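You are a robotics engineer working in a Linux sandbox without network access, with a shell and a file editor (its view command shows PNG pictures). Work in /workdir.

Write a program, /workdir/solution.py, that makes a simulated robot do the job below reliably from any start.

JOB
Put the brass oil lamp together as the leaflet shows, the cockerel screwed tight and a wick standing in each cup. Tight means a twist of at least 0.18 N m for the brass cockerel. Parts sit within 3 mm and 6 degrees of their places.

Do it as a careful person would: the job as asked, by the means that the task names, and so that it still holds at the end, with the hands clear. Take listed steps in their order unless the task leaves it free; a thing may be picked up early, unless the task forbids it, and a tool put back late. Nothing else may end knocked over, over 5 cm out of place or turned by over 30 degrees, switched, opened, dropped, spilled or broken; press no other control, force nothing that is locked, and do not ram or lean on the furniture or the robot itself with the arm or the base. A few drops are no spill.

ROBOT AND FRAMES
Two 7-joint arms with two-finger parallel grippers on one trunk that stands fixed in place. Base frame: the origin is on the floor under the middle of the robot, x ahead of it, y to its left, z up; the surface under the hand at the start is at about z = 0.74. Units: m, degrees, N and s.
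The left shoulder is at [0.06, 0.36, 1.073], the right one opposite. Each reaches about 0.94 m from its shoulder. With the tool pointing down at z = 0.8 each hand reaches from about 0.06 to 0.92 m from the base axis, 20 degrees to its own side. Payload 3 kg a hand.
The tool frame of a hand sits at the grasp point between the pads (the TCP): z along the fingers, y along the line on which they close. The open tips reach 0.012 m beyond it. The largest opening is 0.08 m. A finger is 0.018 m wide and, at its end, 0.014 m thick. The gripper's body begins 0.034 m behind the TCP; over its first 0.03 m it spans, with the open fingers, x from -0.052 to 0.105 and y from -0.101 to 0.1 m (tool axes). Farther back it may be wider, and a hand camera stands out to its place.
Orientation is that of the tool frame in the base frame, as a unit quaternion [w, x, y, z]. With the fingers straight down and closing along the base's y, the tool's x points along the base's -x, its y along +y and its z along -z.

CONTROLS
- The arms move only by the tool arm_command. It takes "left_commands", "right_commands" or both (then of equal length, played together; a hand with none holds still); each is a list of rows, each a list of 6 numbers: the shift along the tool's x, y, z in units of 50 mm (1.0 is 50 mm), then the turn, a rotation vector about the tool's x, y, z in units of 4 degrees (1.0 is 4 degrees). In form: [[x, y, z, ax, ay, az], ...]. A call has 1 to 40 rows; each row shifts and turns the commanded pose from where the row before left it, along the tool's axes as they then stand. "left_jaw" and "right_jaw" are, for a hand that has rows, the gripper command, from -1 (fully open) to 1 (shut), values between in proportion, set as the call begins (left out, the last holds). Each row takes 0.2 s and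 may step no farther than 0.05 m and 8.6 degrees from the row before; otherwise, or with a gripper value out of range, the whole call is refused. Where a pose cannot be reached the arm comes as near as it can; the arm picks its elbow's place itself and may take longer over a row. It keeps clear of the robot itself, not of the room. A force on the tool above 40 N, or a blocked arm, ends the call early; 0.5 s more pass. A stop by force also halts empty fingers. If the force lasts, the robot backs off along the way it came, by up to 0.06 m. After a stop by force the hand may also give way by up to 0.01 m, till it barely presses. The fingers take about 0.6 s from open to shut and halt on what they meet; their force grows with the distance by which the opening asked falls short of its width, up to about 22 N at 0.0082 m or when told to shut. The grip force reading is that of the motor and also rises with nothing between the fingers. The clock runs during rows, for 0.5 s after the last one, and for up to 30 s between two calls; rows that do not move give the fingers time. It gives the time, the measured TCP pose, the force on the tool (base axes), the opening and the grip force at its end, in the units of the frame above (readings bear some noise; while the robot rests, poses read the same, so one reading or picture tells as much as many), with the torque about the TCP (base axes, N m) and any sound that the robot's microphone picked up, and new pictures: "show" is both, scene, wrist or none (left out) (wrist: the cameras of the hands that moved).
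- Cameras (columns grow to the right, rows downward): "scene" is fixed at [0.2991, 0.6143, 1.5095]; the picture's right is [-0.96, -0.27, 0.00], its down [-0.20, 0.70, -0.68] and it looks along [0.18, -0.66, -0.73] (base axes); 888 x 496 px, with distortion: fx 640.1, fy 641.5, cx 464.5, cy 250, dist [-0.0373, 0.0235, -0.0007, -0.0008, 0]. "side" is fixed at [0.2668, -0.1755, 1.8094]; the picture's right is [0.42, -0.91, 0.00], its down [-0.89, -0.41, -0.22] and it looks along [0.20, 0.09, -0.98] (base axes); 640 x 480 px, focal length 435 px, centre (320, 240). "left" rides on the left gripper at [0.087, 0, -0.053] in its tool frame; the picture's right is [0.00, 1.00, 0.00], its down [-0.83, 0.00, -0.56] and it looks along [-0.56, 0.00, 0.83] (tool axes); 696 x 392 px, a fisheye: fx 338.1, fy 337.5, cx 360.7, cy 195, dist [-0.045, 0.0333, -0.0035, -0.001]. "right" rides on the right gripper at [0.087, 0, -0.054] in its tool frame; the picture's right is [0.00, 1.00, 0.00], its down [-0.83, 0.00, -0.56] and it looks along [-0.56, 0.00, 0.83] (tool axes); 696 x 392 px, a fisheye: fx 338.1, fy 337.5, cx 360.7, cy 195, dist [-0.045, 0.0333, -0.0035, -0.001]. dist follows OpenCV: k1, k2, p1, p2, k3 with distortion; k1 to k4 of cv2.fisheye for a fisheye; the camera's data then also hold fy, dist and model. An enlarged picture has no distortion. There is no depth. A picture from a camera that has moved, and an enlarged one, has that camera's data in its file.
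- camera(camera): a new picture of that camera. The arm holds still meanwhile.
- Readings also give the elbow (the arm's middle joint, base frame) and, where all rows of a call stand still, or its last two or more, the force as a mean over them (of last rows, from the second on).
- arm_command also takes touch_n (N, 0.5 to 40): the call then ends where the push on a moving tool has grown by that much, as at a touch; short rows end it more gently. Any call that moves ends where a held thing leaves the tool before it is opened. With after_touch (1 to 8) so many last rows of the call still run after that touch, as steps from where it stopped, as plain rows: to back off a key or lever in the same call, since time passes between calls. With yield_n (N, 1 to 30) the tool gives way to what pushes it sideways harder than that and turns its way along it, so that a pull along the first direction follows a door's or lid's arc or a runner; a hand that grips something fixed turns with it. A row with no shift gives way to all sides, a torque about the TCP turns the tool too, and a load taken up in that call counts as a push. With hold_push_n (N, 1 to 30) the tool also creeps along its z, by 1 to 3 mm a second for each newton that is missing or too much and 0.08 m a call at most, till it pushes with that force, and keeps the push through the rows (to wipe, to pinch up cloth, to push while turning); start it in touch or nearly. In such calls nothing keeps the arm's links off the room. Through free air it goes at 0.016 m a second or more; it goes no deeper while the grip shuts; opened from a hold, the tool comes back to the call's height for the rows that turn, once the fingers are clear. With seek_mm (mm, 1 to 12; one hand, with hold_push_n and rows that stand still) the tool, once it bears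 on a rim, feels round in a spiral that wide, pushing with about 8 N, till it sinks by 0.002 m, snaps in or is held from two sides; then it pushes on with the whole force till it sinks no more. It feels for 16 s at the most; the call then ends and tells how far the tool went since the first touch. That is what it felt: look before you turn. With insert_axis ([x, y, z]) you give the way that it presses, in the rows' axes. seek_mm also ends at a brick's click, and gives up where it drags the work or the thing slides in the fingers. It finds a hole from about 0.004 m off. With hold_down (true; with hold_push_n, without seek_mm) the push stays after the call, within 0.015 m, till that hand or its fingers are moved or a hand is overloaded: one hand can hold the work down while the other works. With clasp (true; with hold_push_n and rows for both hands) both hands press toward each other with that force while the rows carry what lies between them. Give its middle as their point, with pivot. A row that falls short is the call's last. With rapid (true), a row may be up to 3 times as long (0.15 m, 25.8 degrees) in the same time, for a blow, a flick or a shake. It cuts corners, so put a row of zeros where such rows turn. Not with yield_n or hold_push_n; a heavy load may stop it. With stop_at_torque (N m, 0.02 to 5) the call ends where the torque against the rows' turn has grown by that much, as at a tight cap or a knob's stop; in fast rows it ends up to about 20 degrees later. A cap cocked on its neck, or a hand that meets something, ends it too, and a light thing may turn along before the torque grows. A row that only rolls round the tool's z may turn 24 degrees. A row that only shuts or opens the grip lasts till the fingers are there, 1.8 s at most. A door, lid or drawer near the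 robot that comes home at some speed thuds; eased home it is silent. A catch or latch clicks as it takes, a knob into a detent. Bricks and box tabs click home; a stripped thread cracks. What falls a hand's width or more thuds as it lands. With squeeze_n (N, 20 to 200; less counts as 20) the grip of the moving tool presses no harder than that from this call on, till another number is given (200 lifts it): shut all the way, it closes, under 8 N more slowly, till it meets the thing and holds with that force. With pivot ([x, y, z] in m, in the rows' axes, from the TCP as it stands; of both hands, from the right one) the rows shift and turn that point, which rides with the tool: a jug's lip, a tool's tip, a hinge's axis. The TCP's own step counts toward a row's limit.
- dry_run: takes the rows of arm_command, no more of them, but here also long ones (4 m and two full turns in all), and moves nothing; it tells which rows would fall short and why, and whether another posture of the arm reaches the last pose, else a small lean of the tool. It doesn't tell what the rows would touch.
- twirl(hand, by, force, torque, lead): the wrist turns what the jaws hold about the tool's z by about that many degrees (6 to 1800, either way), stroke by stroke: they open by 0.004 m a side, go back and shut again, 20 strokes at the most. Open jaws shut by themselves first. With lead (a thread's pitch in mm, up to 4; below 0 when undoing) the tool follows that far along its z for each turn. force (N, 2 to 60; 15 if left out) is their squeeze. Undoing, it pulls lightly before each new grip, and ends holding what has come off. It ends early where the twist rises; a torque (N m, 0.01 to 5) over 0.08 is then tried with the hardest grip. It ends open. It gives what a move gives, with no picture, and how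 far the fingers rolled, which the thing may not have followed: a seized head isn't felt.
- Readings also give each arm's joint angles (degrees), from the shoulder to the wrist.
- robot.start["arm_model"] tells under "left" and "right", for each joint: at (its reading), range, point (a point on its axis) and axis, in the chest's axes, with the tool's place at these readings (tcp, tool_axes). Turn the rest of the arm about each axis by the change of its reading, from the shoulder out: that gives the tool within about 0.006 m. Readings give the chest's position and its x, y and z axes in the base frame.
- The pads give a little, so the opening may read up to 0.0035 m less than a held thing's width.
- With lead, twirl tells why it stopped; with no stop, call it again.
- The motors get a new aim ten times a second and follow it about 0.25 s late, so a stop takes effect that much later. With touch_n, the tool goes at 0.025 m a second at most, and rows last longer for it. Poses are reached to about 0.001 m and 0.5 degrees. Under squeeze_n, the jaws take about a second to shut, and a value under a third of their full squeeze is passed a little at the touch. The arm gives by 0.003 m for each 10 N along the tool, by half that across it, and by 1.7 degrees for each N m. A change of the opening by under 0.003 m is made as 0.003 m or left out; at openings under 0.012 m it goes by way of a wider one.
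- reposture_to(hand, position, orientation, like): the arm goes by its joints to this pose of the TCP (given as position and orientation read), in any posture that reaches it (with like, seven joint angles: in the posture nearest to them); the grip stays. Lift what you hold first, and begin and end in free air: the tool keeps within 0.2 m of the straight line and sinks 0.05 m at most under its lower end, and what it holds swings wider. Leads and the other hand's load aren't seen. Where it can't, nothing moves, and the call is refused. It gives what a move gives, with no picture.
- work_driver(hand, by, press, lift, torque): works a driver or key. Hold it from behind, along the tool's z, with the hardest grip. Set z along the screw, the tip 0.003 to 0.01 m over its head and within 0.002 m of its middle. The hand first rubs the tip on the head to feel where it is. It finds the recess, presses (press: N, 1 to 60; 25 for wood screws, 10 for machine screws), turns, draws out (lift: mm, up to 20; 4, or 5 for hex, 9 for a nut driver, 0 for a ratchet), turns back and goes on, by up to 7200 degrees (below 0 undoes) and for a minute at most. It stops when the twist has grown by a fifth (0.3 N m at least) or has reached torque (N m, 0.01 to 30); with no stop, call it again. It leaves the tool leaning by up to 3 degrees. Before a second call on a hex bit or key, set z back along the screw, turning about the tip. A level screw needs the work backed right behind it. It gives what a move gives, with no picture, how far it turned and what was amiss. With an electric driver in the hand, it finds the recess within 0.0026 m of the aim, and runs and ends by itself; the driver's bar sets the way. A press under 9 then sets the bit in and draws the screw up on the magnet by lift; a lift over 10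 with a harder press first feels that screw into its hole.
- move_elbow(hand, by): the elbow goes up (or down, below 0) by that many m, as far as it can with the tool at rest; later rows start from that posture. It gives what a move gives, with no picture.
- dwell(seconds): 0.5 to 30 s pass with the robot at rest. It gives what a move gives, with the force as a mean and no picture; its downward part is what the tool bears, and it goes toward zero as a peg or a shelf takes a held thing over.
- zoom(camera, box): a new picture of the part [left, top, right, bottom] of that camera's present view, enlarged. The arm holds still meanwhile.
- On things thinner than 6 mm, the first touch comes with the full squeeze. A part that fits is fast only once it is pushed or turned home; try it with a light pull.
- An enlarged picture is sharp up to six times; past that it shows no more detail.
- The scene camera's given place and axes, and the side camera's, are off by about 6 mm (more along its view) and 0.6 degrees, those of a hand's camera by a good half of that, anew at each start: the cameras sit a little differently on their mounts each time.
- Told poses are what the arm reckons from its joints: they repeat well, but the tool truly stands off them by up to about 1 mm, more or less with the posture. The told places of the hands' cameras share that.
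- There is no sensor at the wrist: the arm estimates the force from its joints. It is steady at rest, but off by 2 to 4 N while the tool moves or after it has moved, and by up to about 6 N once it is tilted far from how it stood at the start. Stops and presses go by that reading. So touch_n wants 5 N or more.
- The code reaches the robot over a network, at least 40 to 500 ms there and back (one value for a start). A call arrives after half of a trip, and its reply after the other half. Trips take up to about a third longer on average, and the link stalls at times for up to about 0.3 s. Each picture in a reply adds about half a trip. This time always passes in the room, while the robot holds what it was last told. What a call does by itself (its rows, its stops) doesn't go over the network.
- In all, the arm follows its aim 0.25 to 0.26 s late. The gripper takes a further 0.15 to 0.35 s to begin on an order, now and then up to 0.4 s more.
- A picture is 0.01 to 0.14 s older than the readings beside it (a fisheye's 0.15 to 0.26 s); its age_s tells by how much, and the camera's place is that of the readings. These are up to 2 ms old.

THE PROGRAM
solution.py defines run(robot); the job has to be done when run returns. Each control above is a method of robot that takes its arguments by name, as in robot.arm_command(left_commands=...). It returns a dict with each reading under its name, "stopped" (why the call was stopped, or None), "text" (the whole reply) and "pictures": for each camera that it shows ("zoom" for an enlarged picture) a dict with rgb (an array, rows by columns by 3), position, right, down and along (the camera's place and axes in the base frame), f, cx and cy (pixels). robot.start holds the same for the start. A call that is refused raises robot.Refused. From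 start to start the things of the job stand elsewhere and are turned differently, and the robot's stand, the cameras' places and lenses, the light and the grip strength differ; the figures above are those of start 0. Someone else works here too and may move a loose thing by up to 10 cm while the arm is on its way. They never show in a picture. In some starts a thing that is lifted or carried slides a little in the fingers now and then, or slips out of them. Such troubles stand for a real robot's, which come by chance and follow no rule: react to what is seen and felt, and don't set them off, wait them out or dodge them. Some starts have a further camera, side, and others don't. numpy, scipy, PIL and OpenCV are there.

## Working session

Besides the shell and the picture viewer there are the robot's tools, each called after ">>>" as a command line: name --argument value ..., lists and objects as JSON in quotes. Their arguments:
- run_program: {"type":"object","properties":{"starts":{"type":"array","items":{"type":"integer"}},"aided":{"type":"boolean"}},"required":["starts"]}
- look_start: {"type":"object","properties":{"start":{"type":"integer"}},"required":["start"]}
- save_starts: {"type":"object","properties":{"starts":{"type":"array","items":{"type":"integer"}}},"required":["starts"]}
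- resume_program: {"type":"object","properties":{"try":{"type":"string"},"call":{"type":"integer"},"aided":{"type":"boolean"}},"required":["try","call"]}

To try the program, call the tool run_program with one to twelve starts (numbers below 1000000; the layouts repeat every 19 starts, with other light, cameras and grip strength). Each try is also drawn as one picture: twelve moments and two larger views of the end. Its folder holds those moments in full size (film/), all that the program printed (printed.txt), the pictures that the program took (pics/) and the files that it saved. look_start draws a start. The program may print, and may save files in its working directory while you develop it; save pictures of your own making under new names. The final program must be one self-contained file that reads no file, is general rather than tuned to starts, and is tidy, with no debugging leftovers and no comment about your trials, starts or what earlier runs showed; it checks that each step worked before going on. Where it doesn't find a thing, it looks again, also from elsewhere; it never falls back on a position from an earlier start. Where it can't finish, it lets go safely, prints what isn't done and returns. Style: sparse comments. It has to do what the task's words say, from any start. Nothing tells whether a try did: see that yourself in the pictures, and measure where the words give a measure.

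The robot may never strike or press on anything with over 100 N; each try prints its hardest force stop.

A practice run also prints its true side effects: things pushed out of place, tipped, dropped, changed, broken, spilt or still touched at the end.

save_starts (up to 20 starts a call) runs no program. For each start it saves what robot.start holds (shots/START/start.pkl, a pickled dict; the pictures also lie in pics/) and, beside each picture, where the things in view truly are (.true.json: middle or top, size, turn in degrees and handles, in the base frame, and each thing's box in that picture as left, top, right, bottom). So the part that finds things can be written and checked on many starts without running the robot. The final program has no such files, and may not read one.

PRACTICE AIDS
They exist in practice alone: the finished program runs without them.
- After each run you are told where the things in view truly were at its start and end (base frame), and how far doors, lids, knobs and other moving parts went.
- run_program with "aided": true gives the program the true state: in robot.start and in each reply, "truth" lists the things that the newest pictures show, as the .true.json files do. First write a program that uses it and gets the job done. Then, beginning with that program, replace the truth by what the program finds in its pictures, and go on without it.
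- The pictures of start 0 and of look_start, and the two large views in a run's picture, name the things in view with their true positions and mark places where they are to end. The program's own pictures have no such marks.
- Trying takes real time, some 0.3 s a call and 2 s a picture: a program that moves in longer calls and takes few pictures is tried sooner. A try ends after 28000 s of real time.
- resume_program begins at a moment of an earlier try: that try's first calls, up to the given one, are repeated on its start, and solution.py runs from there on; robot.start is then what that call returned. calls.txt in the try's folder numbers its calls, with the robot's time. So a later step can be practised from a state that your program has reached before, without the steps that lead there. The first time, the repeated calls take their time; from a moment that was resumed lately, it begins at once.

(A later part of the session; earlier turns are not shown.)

>>> run_program --starts '[108,109,110,111,112,113,114,115,116,117,118,119]' --aided true

```text
start 108: the program ran to its end; ended at 795 s after 447 calls; force stops 0; side effects: none; picture: runs/023_start108/film.png
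truly, at the start (base frame, m): lamp foot middle [0.628, -0.046, 0.831], turned 100.0 degrees; bulbous stem middle [0.5, 0.113, 0.768], turned -1.0 degrees; five-armed crown middle [0.674, 0.19, 0.751], turned 85.0 degrees; ribbed stem middle [0.495, 0.223, 0.761], turned 117.0 degrees; oil cup middle [0.476, -0.186, 0.751], turned 99.0 degrees; cotton wick middle [0.763, -0.156, 0.757], turned 70.0 degrees; oil cup middle [0.406, -0.253, 0.751], turned -15.0 degrees; cotton wick middle [0.563, -0.362, 0.757], turned -23.0 degrees; oil cup middle [0.484, -0.004, 0.751], turned 147.0 degrees; cotton wick middle [0.468, -0.278, 0.757], turned 135.0 degrees; oil cup middle [0.767, -0.099, 0.751], turned -84.0 degrees; cotton wick middle [0.636, -0.312, 0.757], turned -39.0 degrees; oil cup middle [0.624, -0.186, 0.751], turned -30.0 degrees; cotton wick middle [0.438, -0.372, 0.757], turned 99.0 degrees; brass cockerel middle [0.396, 0.072, 0.774], turned -119.0 degrees; pittu tube middle [0.685, 0.33, 0.802], turned 90.0 degrees
truly, at the end (base frame, m): lamp foot middle [0.631, 0.027, 0.831], turned 100.0 degrees; bulbous stem middle [0.631, 0.027, 0.818], turned 4.0 degrees; five-armed crown middle [0.629, 0.032, 0.857], turned 18.0 degrees; ribbed stem middle [0.631, 0.027, 0.889], turned 111.0 degrees; oil cup middle [0.611, -0.036, 0.856], turned 66.0 degrees; cotton wick middle [0.685, -0.011, 0.873], turned 155.0 degrees; oil cup middle [0.566, 0.026, 0.856], turned 60.0 degrees; cotton wick middle [0.611, -0.036, 0.873], turned 108.0 degrees; oil cup middle [0.684, 0.066, 0.856], turned 33.0 degrees; cotton wick middle [0.611, 0.09, 0.873], turned 154.0 degrees; oil cup middle [0.684, -0.012, 0.856], turned 91.0 degrees; cotton wick middle [0.566, 0.027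, 0.873], turned -10.0 degrees; oil cup middle [0.611, 0.09, 0.856], turned -101.0 degrees; cotton wick middle [0.684, 0.066, 0.873], turned 29.0 degrees; brass cockerel middle [0.63, 0.027, 0.944], turned -44.0 degrees; oil cake middle [0.518, -0.561, 0.762], turned -90.0 degrees
DONE 447 calls 794.6 s

start 109: the program ran to its end; ended at 835 s after 431 calls; force stops 0; side effects: none; picture: runs/023_start109/film.png
truly, at the start (base frame, m): lamp foot middle [0.561, 0.174, 0.831], turned -20.0 degrees; bulbous stem middle [0.351, 0.186, 0.768], turned 46.0 degrees; five-armed crown middle [0.577, 0.376, 0.751], turned -5.0 degrees; ribbed stem middle [0.425, 0.391, 0.761], turned -59.0 degrees; oil cup middle [0.395, 0.013, 0.751], turned 175.0 degrees; cotton wick middle [0.638, 0.018, 0.757], turned 66.0 degrees; oil cup middle [0.536, -0.13, 0.751], turned -2.0 degrees; cotton wick middle [0.697, -0.083, 0.757], turned 175.0 degrees; oil cup middle [0.459, -0.072, 0.751], turned -71.0 degrees; cotton wick middle [0.531, 0.022, 0.757], turned 92.0 degrees; oil cup middle [0.603, -0.053, 0.751], turned -170.0 degrees; cotton wick middle [0.457, -0.133, 0.757], turned -36.0 degrees; oil cup middle [0.348, -0.064, 0.751], turned 174.0 degrees; cotton wick middle [0.442, 0.109, 0.757], turned -99.0 degrees; brass cockerel middle [0.423, 0.291, 0.774], turned 39.0 degrees; biscuit middle [0.509, -0.289, 0.756], turned -90.0 degrees
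truly, at the end (base frame, m): lamp foot middle [0.561, 0.173, 0.831], turned -20.0 degrees; bulbous stem middle [0.561, 0.174, 0.818], turned 40.0 degrees; five-armed crown middle [0.56, 0.18, 0.857], turned 5.0 degrees; ribbed stem middle [0.561, 0.174, 0.889], turned -81.0 degrees; oil cup middle [0.496, 0.188, 0.856], turned -122.0 degrees; cotton wick middle [0.496, 0.188, 0.873], turned 24.0 degrees; oil cup middle [0.555, 0.239, 0.856], turned 3.0 degrees; cotton wick middle [0.622, 0.199, 0.873], turned 33.0 degrees; oil cup middle [0.604, 0.124, 0.856], turned -14.0 degrees; cotton wick middle [0.527, 0.117, 0.873], turned 90.0 degrees; oil cup middle [0.621, 0.2, 0.856], turned 33.0 degrees; cotton wick middle [0.555, 0.239, 0.873], turned -46.0 degrees; oil cup middle [0.527, 0.117, 0.856], turned 143.0 degrees; cotton wick middle [0.604, 0.123, 0.873], turned -27.0 degrees; brass cockerel middle [0.561, 0.173, 0.944], turned 153.0 degrees; red box inner wall middle [0.351, -0.57, 0.741], turned to 0.0 degrees (shut 90.0, open 0.0)
truly, parts that move: red box inner wall turns from 90 (shut) to 0 (open) degrees: 0 at the start, 0 to 0 on the way, 0 at the end
DONE 431 calls 834.5 s

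start 110: the program ran to its end; ended at 796 s after 462 calls; force stops 0; side effects: none; picture: runs/023_start110/film.png
truly, at the start (base frame, m): lamp foot middle [0.603, 0.151, 0.831], turned 93.0 degrees; bulbous stem middle [0.451, 0.135, 0.768], turned 25.0 degrees; five-armed crown middle [0.785, 0.235, 0.751], turned -96.0 degrees; ribbed stem middle [0.565, 0.263, 0.761], turned -34.0 degrees; oil cup middle [0.56, -0.293, 0.751], turned -109.0 degrees; cotton wick middle [0.505, 0.059, 0.757], turned 112.0 degrees; oil cup middle [0.452, -0.076, 0.751], turned 35.0 degrees; cotton wick middle [0.581, -0.165, 0.757], turned 83.0 degrees; oil cup middle [0.49, -0.155, 0.751], turned 47.0 degrees; cotton wick middle [0.917, -0.217, 0.757], turned 179.0 degrees; oil cup middle [0.792, -0.007, 0.751], turned -95.0 degrees; cotton wick middle [0.771, -0.121, 0.757], turned 56.0 degrees; oil cup middle [0.671, -0.191, 0.751], turned 18.0 degrees; cotton wick middle [0.881, -0.233, 0.757], turned 85.0 degrees; brass cockerel middle [0.591, -0.056, 0.774], turned -124.0 degrees; pittu tube middle [0.735, 0.38, 0.802], turned 90.0 degrees
truly, at the end (base frame, m): lamp foot middle [0.604, 0.15, 0.831], turned 93.0 degrees; bulbous stem middle [0.604, 0.149, 0.818], turned -26.0 degrees; five-armed crown middle [0.601, 0.144, 0.857], turned 150.0 degrees; ribbed stem middle [0.604, 0.149, 0.889], turned -25.0 degrees; oil cup middle [0.598, 0.215, 0.856], turned -134.0 degrees; cotton wick middle [0.665, 0.177, 0.873], turned -46.0 degrees; oil cup middle [0.571, 0.092, 0.856], turned 16.0 degrees; cotton wick middle [0.598, 0.216, 0.873], turned 74.0 degrees; oil cup middle [0.664, 0.176, 0.856], turned -35.0 degrees; cotton wick middle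 [0.649, 0.098, 0.873], turned -114.0 degrees; oil cup middle [0.648, 0.099, 0.856], turned 7.0 degrees; cotton wick middle [0.541, 0.162, 0.873], turned -1.0 degrees; oil cup middle [0.54, 0.163, 0.856], turned -35.0 degrees; cotton wick middle [0.57, 0.091, 0.873], turned 144.0 degrees; brass cockerel middle [0.603, 0.15, 0.944], turned -28.0 degrees; red box left front ear middle [0.507, -0.613, 0.741], turned to -0.0 degrees (shut 90.0, open 0.0)
truly, parts that move: red box left front ear turns from 90 (shut) to 0 (open) degrees: -0 at the start, -0 to -0 on the way, -0 at the end
Setback: the bulbous stem has moved.
DONE 462 calls 796.4 s

start 111: the program ran to its end; ended at 770 s after 482 calls; force stops 0; side effects: none; picture: runs/023_start111/film.png
truly, at the start (base frame, m): lamp foot middle [0.506, 0.011, 0.831], turned 177.0 degrees; bulbous stem middle [0.385, 0.158, 0.768], turned -117.0 degrees; five-armed crown middle [0.666, 0.243, 0.751], turned 97.0 degrees; ribbed stem middle [0.357, 0.052, 0.761], turned -13.0 degrees; oil cup middle [0.459, -0.269, 0.751], turned -158.0 degrees; cotton wick middle [0.36, -0.099, 0.757], turned 177.0 degrees; oil cup middle [0.389, -0.017, 0.751], turned -157.0 degrees; cotton wick middle [0.338, -0.304, 0.757], turned -4.0 degrees; oil cup middle [0.389, -0.171, 0.751], turned 108.0 degrees; cotton wick middle [0.627, -0.306, 0.757], turned -24.0 degrees; oil cup middle [0.365, -0.247, 0.751], turned -58.0 degrees; cotton wick middle [0.665, 0.021, 0.757], turned 49.0 degrees; oil cup middle [0.574, -0.198, 0.751], turned 145.0 degrees; cotton wick middle [0.565, -0.266, 0.757], turned -155.0 degrees; brass cockerel middle [0.383, 0.247, 0.774], turned 39.0 degrees; fudge middle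 [0.591, -0.439, 0.758], turned -6.0 degrees
truly, at the end (base frame, m): lamp foot middle [0.505, 0.007, 0.831], turned 174.0 degrees; bulbous stem middle [0.504, 0.007, 0.818], turned -130.0 degrees; five-armed crown middle [0.499, 0.011, 0.857], turned 50.0 degrees; ribbed stem middle [0.504, 0.007, 0.889], turned -61.0 degrees; oil cup middle [0.569, 0.003, 0.856], turned 154.0 degrees; cotton wick middle [0.449, -0.028, 0.873], turned 104.0 degrees; oil cup middle [0.454, 0.049, 0.856], turned 179.0 degrees; cotton wick middle [0.529, 0.069, 0.873], turned -26.0 degrees; oil cup middle [0.521, -0.057, 0.856], turned 122.0 degrees; cotton wick middle [0.454, 0.048, 0.873], turned 41.0 degrees; oil cup middle [0.529, 0.068, 0.856], turned -80.0 degrees; cotton wick middle [0.521, -0.057, 0.873], turned 33.0 degrees; oil cup middle [0.448, -0.028, 0.856], turned 118.0 degrees; cotton wick middle [0.57, 0.003, 0.873], turned 36.0 degrees; brass cockerel middle [0.505, 0.007, 0.944], turned 108.0 degrees; red box left front ear middle [0.407, -0.613, 0.741], turned to -0.0 degrees (shut 90.0, open 0.0)
truly, parts that move: red box left front ear turns from 90 (shut) to 0 (open) degrees: -0 at the start, -0 to -0 on the way, -0 at the end
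DONE 482 calls 769.5 s

start 112: the program ran to its end; ended at 736 s after 462 calls; force stops 0; side effects: none; picture: runs/023_start112/film.png
truly, at the start (base frame, m): lamp foot middle [0.58, -0.07, 0.831], turned 176.0 degrees; bulbous stem middle [0.481, 0.054, 0.768], turned 142.0 degrees; five-armed crown middle [0.66, 0.131, 0.751], turned -10.0 degrees; ribbed stem middle [0.52, 0.246, 0.761], turned 20.0 degrees; oil cup middle [0.762, -0.155, 0.751], turned -90.0 degrees; cotton wick middle [0.462, -0.161, 0.757], turned -42.0 degrees; oil cup middle [0.426, -0.326, 0.751], turned 5.0 degrees; cotton wick middle [0.711, -0.073, 0.757], turned -23.0 degrees; oil cup middle [0.45, -0.048, 0.751], turned 34.0 degrees; cotton wick middle [0.397, -0.228, 0.757], turned -64.0 degrees; oil cup middle [0.54, -0.366, 0.751], turned -53.0 degrees; cotton wick middle [0.546, -0.178, 0.757], turned -152.0 degrees; oil cup middle [0.623, -0.329, 0.751], turned -144.0 degrees; cotton wick middle [0.69, -0.146, 0.757], turned 52.0 degrees; brass cockerel middle [0.496, 0.19, 0.774], turned -150.0 degrees; biscuit middle [0.559, -0.489, 0.756], turned -90.0 degrees
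truly, at the end (base frame, m): lamp foot middle [0.58, -0.069, 0.831], turned 175.0 degrees; bulbous stem middle [0.58, -0.07, 0.818], turned 127.0 degrees; five-armed crown middle [0.582, -0.064, 0.857], turned -18.0 degrees; ribbed stem middle [0.58, -0.07, 0.889], turned -10.0 degrees; oil cup middle [0.527, -0.031, 0.856], turned 39.0 degrees; cotton wick middle [0.528, -0.031, 0.873], turned -61.0 degrees; oil cup middle [0.601, -0.007, 0.856], turned -13.0 degrees; cotton wick middle [0.646, -0.069, 0.873], turned -24.0 degrees; oil cup middle [0.645, -0.07, 0.856], turned -162.0 degrees; cotton wick middle [0.601, -0.009, 0.873], turned -82.0 degrees; oil cup middle [0.527, -0.108, 0.856], turned 55.0 degrees; cotton wick middle [0.525, -0.108, 0.873], turned -174.0 degrees; oil cup middle [0.601, -0.132, 0.856], turned 8.0 degrees; cotton wick middle [0.602, -0.133, 0.873], turned 54.0 degrees; brass cockerel middle [0.58, -0.07, 0.944], turned 126.0 degrees; oil cake middle [0.518, -0.561, 0.762], turned -90.0 degrees
Setback: the cup has moved.
DONE 462 calls 735.7 s

start 113: the program ran to its end; ended at 658 s after 421 calls; force stops 1, the hardest at 40 N; side effects: none; picture: runs/023_start113/film.png
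truly, at the start (base frame, m): lamp foot middle [0.643, 0.06, 0.831], turned 90.0 degrees; bulbous stem middle [0.571, 0.335, 0.768], turned -128.0 degrees; five-armed crown middle [0.764, 0.254, 0.751], turned -153.0 degrees; ribbed stem middle [0.512, 0.176, 0.761], turned 108.0 degrees; oil cup middle [0.764, -0.06, 0.751], turned -9.0 degrees; cotton wick middle [0.516, -0.254, 0.757], turned -55.0 degrees; oil cup middle [0.447, 0.13, 0.751], turned 26.0 degrees; cotton wick middle [0.765, 0.123, 0.757], turned -146.0 degrees; oil cup middle [0.465, -0.017, 0.751], turned -52.0 degrees; cotton wick middle [0.53, -0.172, 0.757], turned 80.0 degrees; oil cup middle [0.534, 0.084, 0.751], turned -2.0 degrees; cotton wick middle [0.726, -0.175, 0.757], turned 45.0 degrees; oil cup middle [0.606, -0.197, 0.751], turned 80.0 degrees; cotton wick middle [0.558, -0.051, 0.757], turned 89.0 degrees; brass cockerel middle [0.459, 0.289, 0.774], turned 49.0 degrees; sieve disc middle [0.555, 0.43, 0.752], turned 90.0 degrees
truly, at the end (base frame, m): lamp foot middle [0.645, 0.059, 0.831], turned 89.0 degrees; bulbous stem middle [0.644, 0.059, 0.818], turned -148.0 degrees; five-armed crown middle [0.649, 0.054, 0.857], turned -140.0 degrees; ribbed stem middle [0.645, 0.059, 0.889], turned 101.0 degrees; oil cup middle [0.688, 0.009, 0.856], turned 32.0 degrees; cotton wick middle [0.64, 0.125, 0.873], turned -65.0 degrees; oil cup middle [0.58, 0.074, 0.856], turned 90.0 degrees; cotton wick middle [0.705, 0.083, 0.873], turned -168.0 degrees; oil cup middle [0.705, 0.084, 0.856], turned -149.0 degrees; cotton wick middle [0.687, 0.01, 0.873], turned 150.0 degrees; oil cup middle [0.64, 0.125, 0.856], turned -87.0 degrees; cotton wick middle [0.581, 0.074, 0.873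], turned -13.0 degrees; oil cup middle [0.61, 0.003, 0.856], turned 135.0 degrees; cotton wick middle [0.612, 0.004, 0.873], turned 83.0 degrees; brass cockerel middle [0.645, 0.059, 0.944], turned 135.0 degrees; red box inner wall middle [0.451, -0.67, 0.741], turned to 0.0 degrees (shut 90.0, open 0.0)
truly, parts that move: red box inner wall turns from 90 (shut) to 0 (open) degrees: 0 at the start, 0 to 0 on the way, 0 at the end
DONE 421 calls 657.8 s

start 114: the program ran to its end; ended at 787 s after 462 calls; force stops 0; side effects: none; picture: runs/023_start114/film.png
truly, at the start (base frame, m): lamp foot middle [0.524, -0.005, 0.831], turned 175.0 degrees; bulbous stem middle [0.392, 0.044, 0.768], turned 140.0 degrees; five-armed crown middle [0.599, 0.192, 0.751], turned 74.0 degrees; ribbed stem middle [0.366, -0.02, 0.761], turned 21.0 degrees; oil cup middle [0.659, -0.188, 0.751], turned 59.0 degrees; cotton wick middle [0.626, -0.089, 0.757], turned -165.0 degrees; oil cup middle [0.349, -0.237, 0.751], turned 101.0 degrees; cotton wick middle [0.427, -0.231, 0.757], turned 33.0 degrees; oil cup middle [0.358, -0.107, 0.751], turned 69.0 degrees; cotton wick middle [0.544, -0.3, 0.757], turned 96.0 degrees; oil cup middle [0.574, -0.167, 0.751], turned 7.0 degrees; cotton wick middle [0.463, -0.113, 0.757], turned -157.0 degrees; oil cup middle [0.53, -0.242, 0.751], turned 3.0 degrees; cotton wick middle [0.588, -0.243, 0.757], turned 151.0 degrees; brass cockerel middle [0.305, 0.11, 0.774], turned -74.0 degrees; biscuit middle [0.459, -0.439, 0.756], turned -90.0 degrees
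truly, at the end (base frame, m): lamp foot middle [0.521, -0.006, 0.831], turned 172.0 degrees; bulbous stem middle [0.522, -0.006, 0.818], turned 132.0 degrees; five-armed crown middle [0.517, -0.002, 0.857], turned 51.0 degrees; ribbed stem middle [0.522, -0.006, 0.889], turned -42.0 degrees; oil cup middle [0.539, -0.069, 0.856], turned 74.0 degrees; cotton wick middle [0.587, -0.008, 0.873], turned -81.0 degrees; oil cup middle [0.545, 0.056, 0.856], turned 80.0 degrees; cotton wick middle [0.472, 0.035, 0.873], turned 178.0 degrees; oil cup middle [0.471, 0.036, 0.856], turned 150.0 degrees; cotton wick middle [0.545, 0.056, 0.873], turned 58.0 degrees; oil cup middle [0.467, -0.042, 0.856], turned -6.0 degrees; cotton wick middle [0.467, -0.043, 0.873], turned 160.0 degrees; oil cup middle [0.588, -0.008, 0.856], turned 44.0 degrees; cotton wick middle [0.539, -0.069, 0.873], turned -148.0 degrees; brass cockerel middle [0.521, -0.005, 0.944], turned -67.0 degrees; oil cake middle [0.418, -0.511, 0.762], turned -90.0 degrees
Setback: the wick does not go down.
DONE 462 calls 787.1 s

start 115: the program ran to its end; ended at 990 s after 522 calls; force stops 0; side effects: none; picture: runs/023_start115/film.png
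truly, at the start (base frame, m): lamp foot middle [0.568, 0.043, 0.831], turned 91.0 degrees; bulbous stem middle [0.445, 0.176, 0.768], turned 83.0 degrees; five-armed crown middle [0.615, 0.241, 0.751], turned -103.0 degrees; ribbed stem middle [0.431, 0.113, 0.761], turned -114.0 degrees; oil cup middle [0.407, -0.239, 0.751], turned -71.0 degrees; cotton wick middle [0.407, -0.119, 0.757], turned 57.0 degrees; oil cup middle [0.411, -0.048, 0.751], turned -82.0 degrees; cotton wick middle [0.386, 0.006, 0.757], turned -5.0 degrees; oil cup middle [0.694, -0.263, 0.751], turned 13.0 degrees; cotton wick middle [0.677, -0.079, 0.757], turned 78.0 degrees; oil cup middle [0.541, -0.176, 0.751], turned -23.0 degrees; cotton wick middle [0.664, 0.002, 0.757], turned 11.0 degrees; oil cup middle [0.641, -0.182, 0.751], turned 149.0 degrees; cotton wick middle [0.61, -0.25, 0.757], turned 101.0 degrees; brass cockerel middle [0.343, 0.233, 0.774], turned -19.0 degrees; biscuit middle [0.509, -0.389, 0.756], turned -90.0 degrees
truly, at the end (base frame, m): lamp foot middle [0.569, 0.043, 0.831], turned 90.0 degrees; bulbous stem middle [0.569, 0.043, 0.818], turned 79.0 degrees; five-armed crown middle [0.575, 0.044, 0.857], turned -82.0 degrees; ribbed stem middle [0.569, 0.043, 0.889], turned -136.0 degrees; oil cup middle [0.511, 0.074, 0.856], turned -18.0 degrees; cotton wick middle [0.634, 0.054, 0.873], turned 124.0 degrees; oil cup middle [0.634, 0.053, 0.856], turned 151.0 degrees; cotton wick middle [0.522, -0.004, 0.873], turned 23.0 degrees; oil cup middle [0.598, -0.015, 0.856], turned -169.0 degrees; cotton wick middle [0.581, 0.109, 0.873], turned -98.0 degrees; oil cup middle [0.58, 0.108, 0.856], turned -122.0 degrees; cotton wick middle [0.599, -0.016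, 0.873], turned 179.0 degrees; oil cup middle [0.522, -0.003, 0.856], turned 148.0 degrees; cotton wick middle [0.51, 0.073, 0.873], turned 120.0 degrees; brass cockerel middle [0.568, 0.044, 0.944], turned -62.0 degrees; red box left front ear middle [0.407, -0.563, 0.741], turned to -0.0 degrees (shut 90.0, open 0.0)
truly, parts that move: red box left front ear turns from 90 (shut) to 0 (open) degrees: -0 at the start, -0 to -0 on the way, -0 at the end
Setback: the wick has moved.
Setback: stopped in row 4 (left hand): the held thing left the tool; the commanded pose is now the measured one.
DONE 522 calls 989.8 s

start 116: the program ran to its end; ended at 689 s after 438 calls; force stops 0; side effects: none; picture: runs/023_start116/film.png
truly, at the start (base frame, m): lamp foot middle [0.678, 0.056, 0.831], turned -35.0 degrees; bulbous stem middle [0.493, 0.037, 0.768], turned 99.0 degrees; five-armed crown middle [0.716, 0.294, 0.751], turned -89.0 degrees; ribbed stem middle [0.396, 0.022, 0.761], turned 63.0 degrees; oil cup middle [0.411, 0.195, 0.751], turned -113.0 degrees; cotton wick middle [0.734, -0.204, 0.757], turned -163.0 degrees; oil cup middle [0.62, -0.261, 0.751], turned -56.0 degrees; cotton wick middle [0.772, -0.203, 0.757], turned -85.0 degrees; oil cup middle [0.391, -0.143, 0.751], turned 143.0 degrees; cotton wick middle [0.455, -0.215, 0.757], turned -146.0 degrees; oil cup middle [0.415, -0.066, 0.751], turned -135.0 degrees; cotton wick middle [0.639, -0.187, 0.757], turned 87.0 degrees; oil cup middle [0.592, -0.129, 0.751], turned -80.0 degrees; cotton wick middle [0.782, -0.279, 0.757], turned -103.0 degrees; brass cockerel middle [0.476, 0.115, 0.774], turned -145.0 degrees; biscuit middle [0.559, -0.389, 0.756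], turned -90.0 degrees
truly, at the end (base frame, m): lamp foot middle [0.676, 0.056, 0.831], turned -36.0 degrees; bulbous stem middle [0.677, 0.056, 0.818], turned 104.0 degrees; five-armed crown middle [0.681, 0.052, 0.857], turned -127.0 degrees; ribbed stem middle [0.677, 0.056, 0.889], turned 83.0 degrees; oil cup middle [0.656, -0.006, 0.856], turned -132.0 degrees; cotton wick middle [0.612, 0.057, 0.873], turned -135.0 degrees; oil cup middle [0.729, 0.017, 0.856], turned 117.0 degrees; cotton wick middle [0.656, -0.005, 0.873], turned -29.0 degrees; oil cup middle [0.657, 0.119, 0.856], turned 145.0 degrees; cotton wick middle [0.73, 0.093, 0.873], turned -171.0 degrees; oil cup middle [0.73, 0.093, 0.856], turned 170.0 degrees; cotton wick middle [0.657, 0.119, 0.873], turned 43.0 degrees; oil cup middle [0.611, 0.056, 0.856], turned -5.0 degrees; cotton wick middle [0.73, 0.018, 0.873], turned 99.0 degrees; brass cockerel middle [0.676, 0.056, 0.944], turned -51.0 degrees; red box left front ear middle [0.457, -0.563, 0.741], turned to -0.0 degrees (shut 90.0, open 0.0)
truly, parts that move: red box left front ear turns from 90 (shut) to 0 (open) degrees: -0 at the start, -0 to -0 on the way, -0 at the end
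DONE 438 calls 689.2 s

start 117: the program ran to its end; ended at 792 s after 469 calls; force stops 0; side effects: none; picture: runs/023_start117/film.png
truly, at the start (base frame, m): lamp foot middle [0.438, -0.034, 0.831], turned -5.0 degrees; bulbous stem middle [0.49, -0.22, 0.768], turned -86.0 degrees; five-armed crown middle [0.629, 0.169, 0.751], turned -102.0 degrees; ribbed stem middle [0.356, 0.14, 0.761], turned 49.0 degrees; oil cup middle [0.696, 0.015, 0.751], turned 160.0 degrees; cotton wick middle [0.407, -0.311, 0.757], turned 163.0 degrees; oil cup middle [0.593, -0.244, 0.751], turned 84.0 degrees; cotton wick middle [0.554, -0.005, 0.757], turned 28.0 degrees; oil cup middle [0.628, -0.038, 0.751], turned 92.0 degrees; cotton wick middle [0.678, -0.132, 0.757], turned 148.0 degrees; oil cup middle [0.561, -0.129, 0.751], turned -144.0 degrees; cotton wick middle [0.512, -0.292, 0.757], turned 5.0 degrees; oil cup middle [0.35, -0.165, 0.751], turned 57.0 degrees; cotton wick middle [0.655, -0.233, 0.757], turned -28.0 degrees; brass cockerel middle [0.435, 0.161, 0.774], turned -164.0 degrees; biscuit middle [0.509, -0.439, 0.756], turned -90.0 degrees
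truly, at the end (base frame, m): lamp foot middle [0.437, -0.034, 0.831], turned -6.0 degrees; bulbous stem middle [0.437, -0.035, 0.818], turned -72.0 degrees; five-armed crown middle [0.444, -0.035, 0.857], turned -91.0 degrees; ribbed stem middle [0.437, -0.034, 0.889], turned 78.0 degrees; oil cup middle [0.503, -0.036, 0.856], turned 9.0 degrees; cotton wick middle [0.382, -0.073, 0.873], turned -131.0 degrees; oil cup middle [0.457, -0.097, 0.856], turned -170.0 degrees; cotton wick middle [0.384, 0.005, 0.873], turned 144.0 degrees; oil cup middle [0.384, 0.005, 0.856], turned 175.0 degrees; cotton wick middle [0.502, -0.035, 0.873], turned -108.0 degrees; oil cup middle [0.383, -0.073, 0.856], turned 146.0 degrees; cotton wick middle [0.458, 0.028, 0.873], turned -102.0 degrees; oil cup middle [0.459, 0.028, 0.856], turned -52.0 degrees; cotton wick middle [0.457, -0.097, 0.873], turned 47.0 degrees; brass cockerel middle [0.437, -0.034, 0.944], turned -66.0 degrees; red box left front ear middle [0.407, -0.613, 0.741], turned to -0.0 degrees (shut 90.0, open 0.0)
truly, parts that move: red box left front ear turns from 90 (shut) to 0 (open) degrees: -0 at the start, -0 to -0 on the way, -0 at the end
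DONE 469 calls 791.9 s

start 118: the program ran to its end; ended at 694 s after 439 calls; force stops 0; side effects: none; picture: runs/023_start118/film.png
truly, at the start (base frame, m): lamp foot middle [0.709, 0.117, 0.831], turned 174.0 degrees; bulbous stem middle [0.48, 0.38, 0.768], turned -83.0 degrees; five-armed crown middle [0.718, 0.354, 0.751], turned 8.0 degrees; ribbed stem middle [0.407, 0.144, 0.761], turned -157.0 degrees; oil cup middle [0.545, -0.077, 0.751], turned 88.0 degrees; cotton wick middle [0.584, 0.021, 0.757], turned -129.0 degrees; oil cup middle [0.413, -0.171, 0.751], turned 7.0 degrees; cotton wick middle [0.52, 0.01, 0.757], turned 89.0 degrees; oil cup middle [0.552, 0.11, 0.751], turned -5.0 degrees; cotton wick middle [0.453, -0.026, 0.757], turned -18.0 degrees; oil cup middle [0.471, 0.074, 0.751], turned 153.0 degrees; cotton wick middle [0.706, -0.1, 0.757], turned 2.0 degrees; oil cup middle [0.628, -0.113, 0.751], turned 164.0 degrees; cotton wick middle [0.697, -0.054, 0.757], turned -29.0 degrees; brass cockerel middle [0.5, 0.258, 0.774], turned 37.0 degrees; fudge middle [0.641, -0.289, 0.758], turned -6.0 degrees
truly, at the end (base frame, m): lamp foot middle [0.71, 0.117, 0.831], turned 174.0 degrees; bulbous stem middle [0.71, 0.117, 0.818], turned -103.0 degrees; five-armed crown middle [0.709, 0.123, 0.857], turned 6.0 degrees; ribbed stem middle [0.709, 0.117, 0.889], turned -147.0 degrees; oil cup middle [0.753, 0.067, 0.856], turned 131.0 degrees; cotton wick middle [0.769, 0.144, 0.873], turned 137.0 degrees; oil cup middle [0.77, 0.143, 0.856], turned -28.0 degrees; cotton wick middle [0.754, 0.067, 0.873], turned 102.0 degrees; oil cup middle [0.703, 0.182, 0.856], turned -63.0 degrees; cotton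 wick middle [0.703, 0.182, 0.873], turned -19.0 degrees; oil cup middle [0.676, 0.059, 0.856], turned 118.0 degrees; cotton wick middle [0.676, 0.06, 0.873], turned 31.0 degrees; oil cup middle [0.646, 0.131, 0.856], turned -88.0 degrees; cotton wick middle [0.646, 0.132, 0.873], turned -76.0 degrees; brass cockerel middle [0.709, 0.117, 0.944], turned -29.0 degrees; red box inner wall middle [0.401, -0.57, 0.741], turned to 0.0 degrees (shut 90.0, open 0.0)
truly, parts that move: red box left front ear turns from 90 (shut) to 0 (open) degrees: -0 at the start, -0 to -0 on the way, -0 at the end; red box inner wall turns from 90 (shut) to 0 (open) degrees: 0 at the start, 0 to 0 on the way, 0 at the end
Setback: the cup has moved.
DONE 439 calls 693.8 s

start 119: the program ran to its end; ended at 1042 s after 668 calls; force stops 0; side effects: none; picture: runs/023_start119/film.png
truly, at the start (base frame, m): lamp foot middle [0.569, 0.098, 0.831], turned 88.0 degrees; bulbous stem middle [0.363, 0.355, 0.768], turned 88.0 degrees; five-armed crown middle [0.516, 0.307, 0.751], turned -170.0 degrees; ribbed stem middle [0.392, 0.114, 0.761], turned 136.0 degrees; oil cup middle [0.394, -0.22, 0.751], turned -114.0 degrees; cotton wick middle [0.449, 0.041, 0.757], turned -101.0 degrees; oil cup middle [0.76, -0.149, 0.751], turned -103.0 degrees; cotton wick middle [0.687, -0.087, 0.757], turned -18.0 degrees; oil cup middle [0.648, -0.235, 0.751], turned 137.0 degrees; cotton wick middle [0.343, -0.034, 0.757], turned 143.0 degrees; oil cup middle [0.516, -0.166, 0.751], turned -174.0 degrees; cotton wick middle [0.699, -0.17, 0.757], turned -116.0 degrees; oil cup middle [0.414, -0.079, 0.751], turned 81.0 degrees; cotton wick middle [0.577, -0.137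, 0.757], turned -86.0 degrees; brass cockerel middle [0.439, 0.177, 0.774], turned -77.0 degrees; biscuit middle [0.509, -0.339, 0.756], turned -90.0 degrees
truly, at the end (base frame, m): lamp foot middle [0.566, 0.099, 0.831], turned 85.0 degrees; bulbous stem middle [0.566, 0.099, 0.818], turned 57.0 degrees; five-armed crown middle [0.569, 0.093, 0.857], turned -153.0 degrees; ribbed stem middle [0.567, 0.099, 0.889], turned 99.0 degrees; oil cup middle [0.508, 0.129, 0.856], turned -50.0 degrees; cotton wick middle [0.506, 0.128, 0.873], turned -157.0 degrees; oil cup middle [0.52, 0.052, 0.856], turned -68.0 degrees; cotton wick middle [0.519, 0.051, 0.873], turned -4.0 degrees; oil cup middle [0.632, 0.109, 0.856], turned 46.0 degrees; cotton wick middle [0.576, 0.163, 0.873], turned 150.0 degrees; oil cup middle [0.576, 0.163, 0.856], turned 102.0 degrees; cotton wick middle [0.596, 0.039, 0.873], turned 0.0 degrees; oil cup middle [0.597, 0.041, 0.856], turned 63.0 degrees; cotton wick middle [0.632, 0.108, 0.873], turned 26.0 degrees; brass cockerel middle [0.566, 0.1, 0.944], turned -59.0 degrees; red box inner wall middle [0.351, -0.62, 0.741], turned to 0.0 degrees (shut 90.0, open 0.0)
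truly, parts that move: red box inner wall turns from 90 (shut) to 0 (open) degrees: 0 at the start, 0 to 0 on the way, 0 at the end
Setback: the bulbous stem has moved.
Setback: stopped in row 4 (right hand): the held thing left the tool; the commanded pose is now the measured one.
Setback: stopped in row 4 (left hand): the held thing left the tool; the commanded pose is now the measured one.
Setback: stopped in row 11 (left hand): the held thing left the tool; the commanded pose is now the measured one.
DONE 668 calls 1041.6 s
```

```bash
cd /workdir; for s in $(seq 108 119); do echo -n "$s: "; grep -h " END" runs/023_start$s/log.txt | sed 's/.*| wicks//' | tr -d '\n'; echo -n " || "; grep -h "opened" runs/023_start$s/log.txt | awk '{print $6,$7,$8}' | tail -2 | tr '\n' ';'; echo; done; grep -h -B6 -A3 "40" runs/023_start113/log.txt | grep -B4 -A3 -i "arm .*force\|above" | cut -c1-220 | head -30; echo; grep -B12 -A14 "SETBACK" runs/023_start114/log.txt | cut -c1-250; grep -l BUG runs/023_*/log.txt
```

```text
108:  d1.4 z0.856 t0, d0.0 z0.856 t0, d0.0 z0.856 t0, d1.0 z0.856 t0, d0.0 z0.856 t0, || 0.02 -> -0.04;0.56 -> -0.06;
109:  d0.0 z0.856 t0, d1.4 z0.856 t0, d0.0 z0.856 t0, d0.0 z0.856 t0, d1.0 z0.856 t0, || -0.16 -> -0.10;0.50 -> -0.06;
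110:  d1.4 z0.856 t0, d1.0 z0.856 t0, d1.4 z0.856 t0, d1.4 z0.856 t0, d1.4 z0.856 t0, || 0.00 -> -0.01;0.53 -> 0.09;
111:  d1.0 z0.856 t0, d1.0 z0.856 t0, d1.0 z0.856 t0, d0.0 z0.856 t0, d1.0 z0.856 t0, || 0.01 -> 0.01;0.64 -> 0.13;
112:  d1.0 z0.856 t0, d1.4 z0.856 t0, d2.0 z0.856 t0, d2.0 z0.856 t0, d1.4 z0.856 t0, || 0.08 -> 0.17;0.64 -> 0.12;
113:  d0.0 z0.856 t0, d1.0 z0.856 t0, d1.4 z0.856 t0, d1.0 z0.856 t0, d2.2 z0.856 t0, || 0.08 -> 0.07;0.62 -> 0.04;
114:  d1.0 z0.856 t0, d1.4 z0.856 t0, d0.0 z0.856 t0, d1.0 z0.856 t0, d0.0 z0.856 t0, || 0.05 -> -0.05;0.53 -> 0.06;
115:  d1.0 z0.856 t0, d1.0 z0.856 t0, d1.4 z0.856 t0, d1.4 z0.856 t0, d1.4 z0.856 t0, || 0.30 -> 0.26;0.75 -> 0.13;
116:  d1.4 z0.856 t0, d1.0 z0.856 t0, d0.0 z0.856 t0, d0.0 z0.856 t0, d1.4 z0.856 t0, || -0.14 -> -0.15;0.53 -> -0.14;
117:  d1.0 z0.856 t0, d0.0 z0.856 t0, d1.4 z0.856 t0, d1.0 z0.856 t0, d0.0 z0.856 t0, || 0.09 -> 0.10;0.73 -> 0.06;
118:  d1.4 z0.856 t0, d1.0 z0.856 t0, d0.0 z0.856 t0, d1.0 z0.856 t0, d1.0 z0.856 t0, || -0.05 -> -0.07;0.52 -> -0.02;
119:  d2.2 z0.856 t0, d1.4 z0.856 t0, d0.0 z0.856 t0, d2.2 z0.856 t0, d1.0 z0.856 t0, || 0.00 -> 0.12;0.47 -> -0.03;
[86 129s]    still_there -> ribbed stem s=0.89 d(-0.5 -0.5 -1.7) 0.1s
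[88 133s]    grasp -> gap 0.0263 off(-0.4 -0.2 -0.9) grip 44.1 0.1s
[92 138s]    load ribbed stem True took d(0.0 -0.8 -1.5) sw 0.0 err(-0.7 1.5 1.7) tilt1 | s=0.71 d(0.0 -0.8 -1.5) sw 0.0 | s=0.82 d(-0.5 -0.9 -0.9) sw 0.4
[93 138s]    fit lamp s=0.62 d(-0.0 0.0) turn -0.0 err(0.1 -0.2 0.0) tilt0 0.1s
[95 140s]    arm left {'touch_n': 7} [0.6439, 0.0607, 0.9536] F [-0.9, -0.8, -2.0] Mz 0.02 gap 0.0263 the force on the tool changed by as much  
[96 146s]    arm left {'hold_push_n': 8, 'seek_mm': 4} [0.6432, 0.0616, 0.9002] F [-0.4, -0.2, 0.6] Mz 0.28 gap 0.0263 it sank and bears again, or is held from  []
[96 146s]    lower -> off(-0.3 0.8 1.1) F [-0.4, -0.2, 0.6] gap 0.0263 0.0s
[99 148s]    fit ribbed stem s=0.78 d(0.2 -0.4) turn -0.0 err(0.2 0.4 0.0) tilt0 0.1s
--
[395 627s] take wick left ease 1.07 (0.765 0.123 0.772 y-105 t-30) -> place 10 (0.705 0.085 0.888 y-127 t-30)
[398 633s]    fit wick s=0.99 d(-0.2 0.8) turn 0.0 err(-0.4 0.8 0.0) tilt0 0.1s
[398 633s]    close_look -> wick r0.012 from 0.83/0 (0.765,0.123) 0.99/0 err(-0.4 0.8 0.0) tilt0 0.1s
[400 634s]    still_there -> wick s=0.90 d(1.3 0.3 -0.5) 0.1s
[402 637s]    arm left {} [0.7648, 0.1234, 0.7737] F [1.6, -0.6, -0.1] Mz -0.14 gap 0.0046 the force on the tool passed its limit a  
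[402 637s]    grasp -> gap 0.0046 off(0.2 -0.4 1.7) grip 44.9 0.1s
[406 642s]    load wick True took d(-0.2 -0.6 -0.4) sw 0.0 err(0.0 0.9 1.0) tilt1 | s=0.63 d(-0.2 -0.6 -0.4) sw 0.0 | s=0.77 d(0.8 -0.6 -1.1) sw 1.0
[407 642s]    fit cup s=0.90 d(0.5 0.1) turn 0.0 err(0.3 0.9 0.0) tilt0 0.1s

[382 666s]    fit cup s=0.85 d(-0.6 0.4) turn -0.0 err(-0.1 1.6 -0.0) tilt0 0.1s
[382 666s]    fit wick s=1.00 d(0.1 0.1) turn -0.0 err(0.1 1.7 -0.0) tilt0 0.0s
[382 666s]    examine -> 11 0.2 0.1s
[382 666s]    best_way -> 0.71 0.2s
[385 670s] take wick right ease 0.71 (0.623 -0.089 0.772 y90 t-30) -> place 10 (0.587 -0.007 0.888 y-198 t-30)
[388 676s]    fit wick s=0.97 d(3.1 -0.1) turn 0.0 err(0.5 -0.2 0.0) tilt0 0.1s
[388 676s]    close_look -> wick r0.012 from 0.87/0 (0.623,-0.089) 0.97/0 err(0.5 -0.2 0.0) tilt0 0.1s
[390 678s]    still_there -> wick s=0.88 d(0.3 -0.4 -0.5) 0.1s
[392 682s]    grasp -> gap 0.0046 off(-0.1 -0.3 0.1) grip 32.2 0.1s
[396 689s]    load wick True took d(3.8 -0.1 -2.6) sw 2.3 err(4.5 -1.1 0.4) tilt1 | s=0.68 d(0.2 0.0 0.3) sw 0.0 | s=0.88 d(3.8 -0.1 -2.6) sw 2.3
[397 689s]    fit cup s=0.95 d(0.7 -0.9) turn -0.0 err(0.2 -0.2 -0.0) tilt0 0.1s
[399 692s]    arm right {'touch_n': 7} [0.5845, -0.0076, 0.8922] F [-0.4, -2.3, 1.6] Mz -0.12 gap 0.0043 the force on the tool changed by as much  
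[400 694s] SETBACK the wick does not go down
[409 708s]    elbow right [-0.006, -0.398, 1.3911] 
[411 710s]    load wick True took d(2.0 -0.4 3.2) sw 0.0 err(-3.9 -2.9 1.0) tilt3 | s=0.58 d(2.0 -0.4 3.2) sw 0.0 | s=0.85 d(-0.0 -0.4 5.3) sw 2.6
[413 714s]    lower -> off(1.1 -0.3 0.7) F [1.5, -1.3, 1.1] gap 0.0043 0.0s
[415 716s]    stand -> [0.361 0.029] 0.2s
[417 721s]    TRUTH new cotton wick [0.366, 0.033, 0.757] tilt 0 [0.74, 0.774]
[430 741s]    elbow right [0.1891, -0.351, 1.373] 
[432 742s]    fit lamp s=0.56 d(0.5 -2.3) turn 0.5 err(-0.0 0.4 0.0) tilt0 1.7s
[432 742s]    find_loose -> missing [] wic:0.99(0.362,0.032) 0.1s
[432 742s]    best_way -> 1.08 0.2s
[434 742s] take wick right ease 1.08 (0.362 0.032 0.772 y15 t-24) -> place 10 (0.587 -0.008 0.888 y-182 t-24)
[436 749s]    elbow right [0.0941, -0.419, 1.392] 
[438 750s]    fit wick s=0.99 d(2.6 -0.1) turn 0.0 err(-1.0 -0.8 0.0) tilt0 0.1s
[438 750s]    close_look -> wick r0.012 from 0.99/0 (0.362,0.032) 0.99/0 err(-1.0 -0.8 0.0) tilt0 0.1s
[440 752s]    still_there -> wick s=0.89 d(0.1 -0.0 -0.0) 0.1s
```

```bash
cd /workdir && python3 - <<'E'
import re,glob,numpy as np
n=0
for f in sorted(glob.glob('runs/01[68]_*/log.txt')+glob.glob('runs/02[13]_*/log.txt')):
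    for l in open(f):
        m=re.match(r'\[(\d+) .* load (.*?) True took d\((.*?)\) sw (\S+) err\((.*?)\) tilt(\d+) (.*)',l)
        if not m: continue
        n+=1
        F=re.findall(r's=(\S+) d\((.*?)\) sw (\S+)',m[7])
        if m[3]!=F[0][1] and int(m[6])<20: print(f[5:17],m[1],m[2][:4],'took',m[3],'sw',m[4],'err',m[5],'tilt',m[6],'| first',F[0][0],F[0][1],'| best',max(x[0] for x in F[1:]))
print(n)
E
```

```text
016_start60/ 870 wick took 2.2 -0.9 -1.9 sw 4.1 err -1.0 3.4 1.4 tilt 1 | first 0.67 -0.1 -1.0 -0.4 | best 0.82
016_start62/ 800 cup took 1.3 0.9 -0.2 sw 3.5 err -1.7 -0.3 2.6 tilt 4 | first 0.37 -0.0 0.9 -0.0 | best 0.82
016_start63/ 492 wick took 4.6 -0.8 -4.3 sw 4.9 err -7.2 -3.2 1.0 tilt 1 | first 0.49 -0.7 -0.8 -1.2 | best 0.66
016_start65/ 797 wick took 2.9 0.0 0.4 sw 5.4 err -1.0 4.0 1.5 tilt 13 | first 0.71 1.3 0.1 1.7 | best 0.87
016_start66/ 944 wick took 1.6 -0.0 6.3 sw 4.9 err 0.5 2.9 2.3 tilt 11 | first 0.51 3.1 0.0 3.9 | best 0.77
018_start93/ 360 wick took 3.1 0.9 -1.5 sw 1.2 err 1.2 -2.4 0.1 tilt 0 | first 0.56 0.7 0.8 1.2 | best 0.82
018_start96/ 430 wick took 0.5 -0.3 -2.8 sw 11.4 err 0.8 1.3 1.9 tilt 1 | first 0.41 -0.1 -0.2 0.0 | best 0.72
018_start97/ 74 crow took -0.3 0.6 -0.3 sw 5.6 err 0.7 0.7 1.4 tilt 0 | first 0.15 0.0 -0.5 -0.0 | best 0.73
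018_start99/ 288 cup took 1.6 0.2 -0.2 sw 3.5 err -0.5 1.6 2.4 tilt 4 | first 0.39 0.1 0.2 0.2 | best 0.88
021_start102 146 crow took 0.9 -0.1 4.2 sw 2.0 err -0.2 1.3 0.5 tilt 0 | first 0.21 -0.0 -0.2 4.8 | best 0.72
021_start104 548 wick took 4.0 0.7 -4.1 sw 2.2 err -2.2 -0.4 -0.6 tilt 1 | first 0.60 -0.7 0.5 -1.5 | best 0.85
023_start114 396 wick took 3.8 -0.1 -2.6 sw 2.3 err 4.5 -1.1 0.4 tilt 1 | first 0.68 0.2 0.0 0.3 | best 0.88
023_start115 104 crow took -0.0 0.2 8.1 sw 2.7 err -0.5 -0.0 0.4 tilt 0 | first 0.17 0.0 0.5 7.1 | best 0.68
023_start115 369 cup took 5.8 0.6 10.0 sw 4.6 err 1.2 -2.6 2.1 tilt 5 | first 0.32 4.0 0.3 12.5 | best 0.80
023_start118 237 cup took 1.5 0.4 0.4 sw 4.5 err -0.6 0.3 2.4 tilt 4 | first 0.38 0.0 0.4 0.1 | best 0.83
700
```

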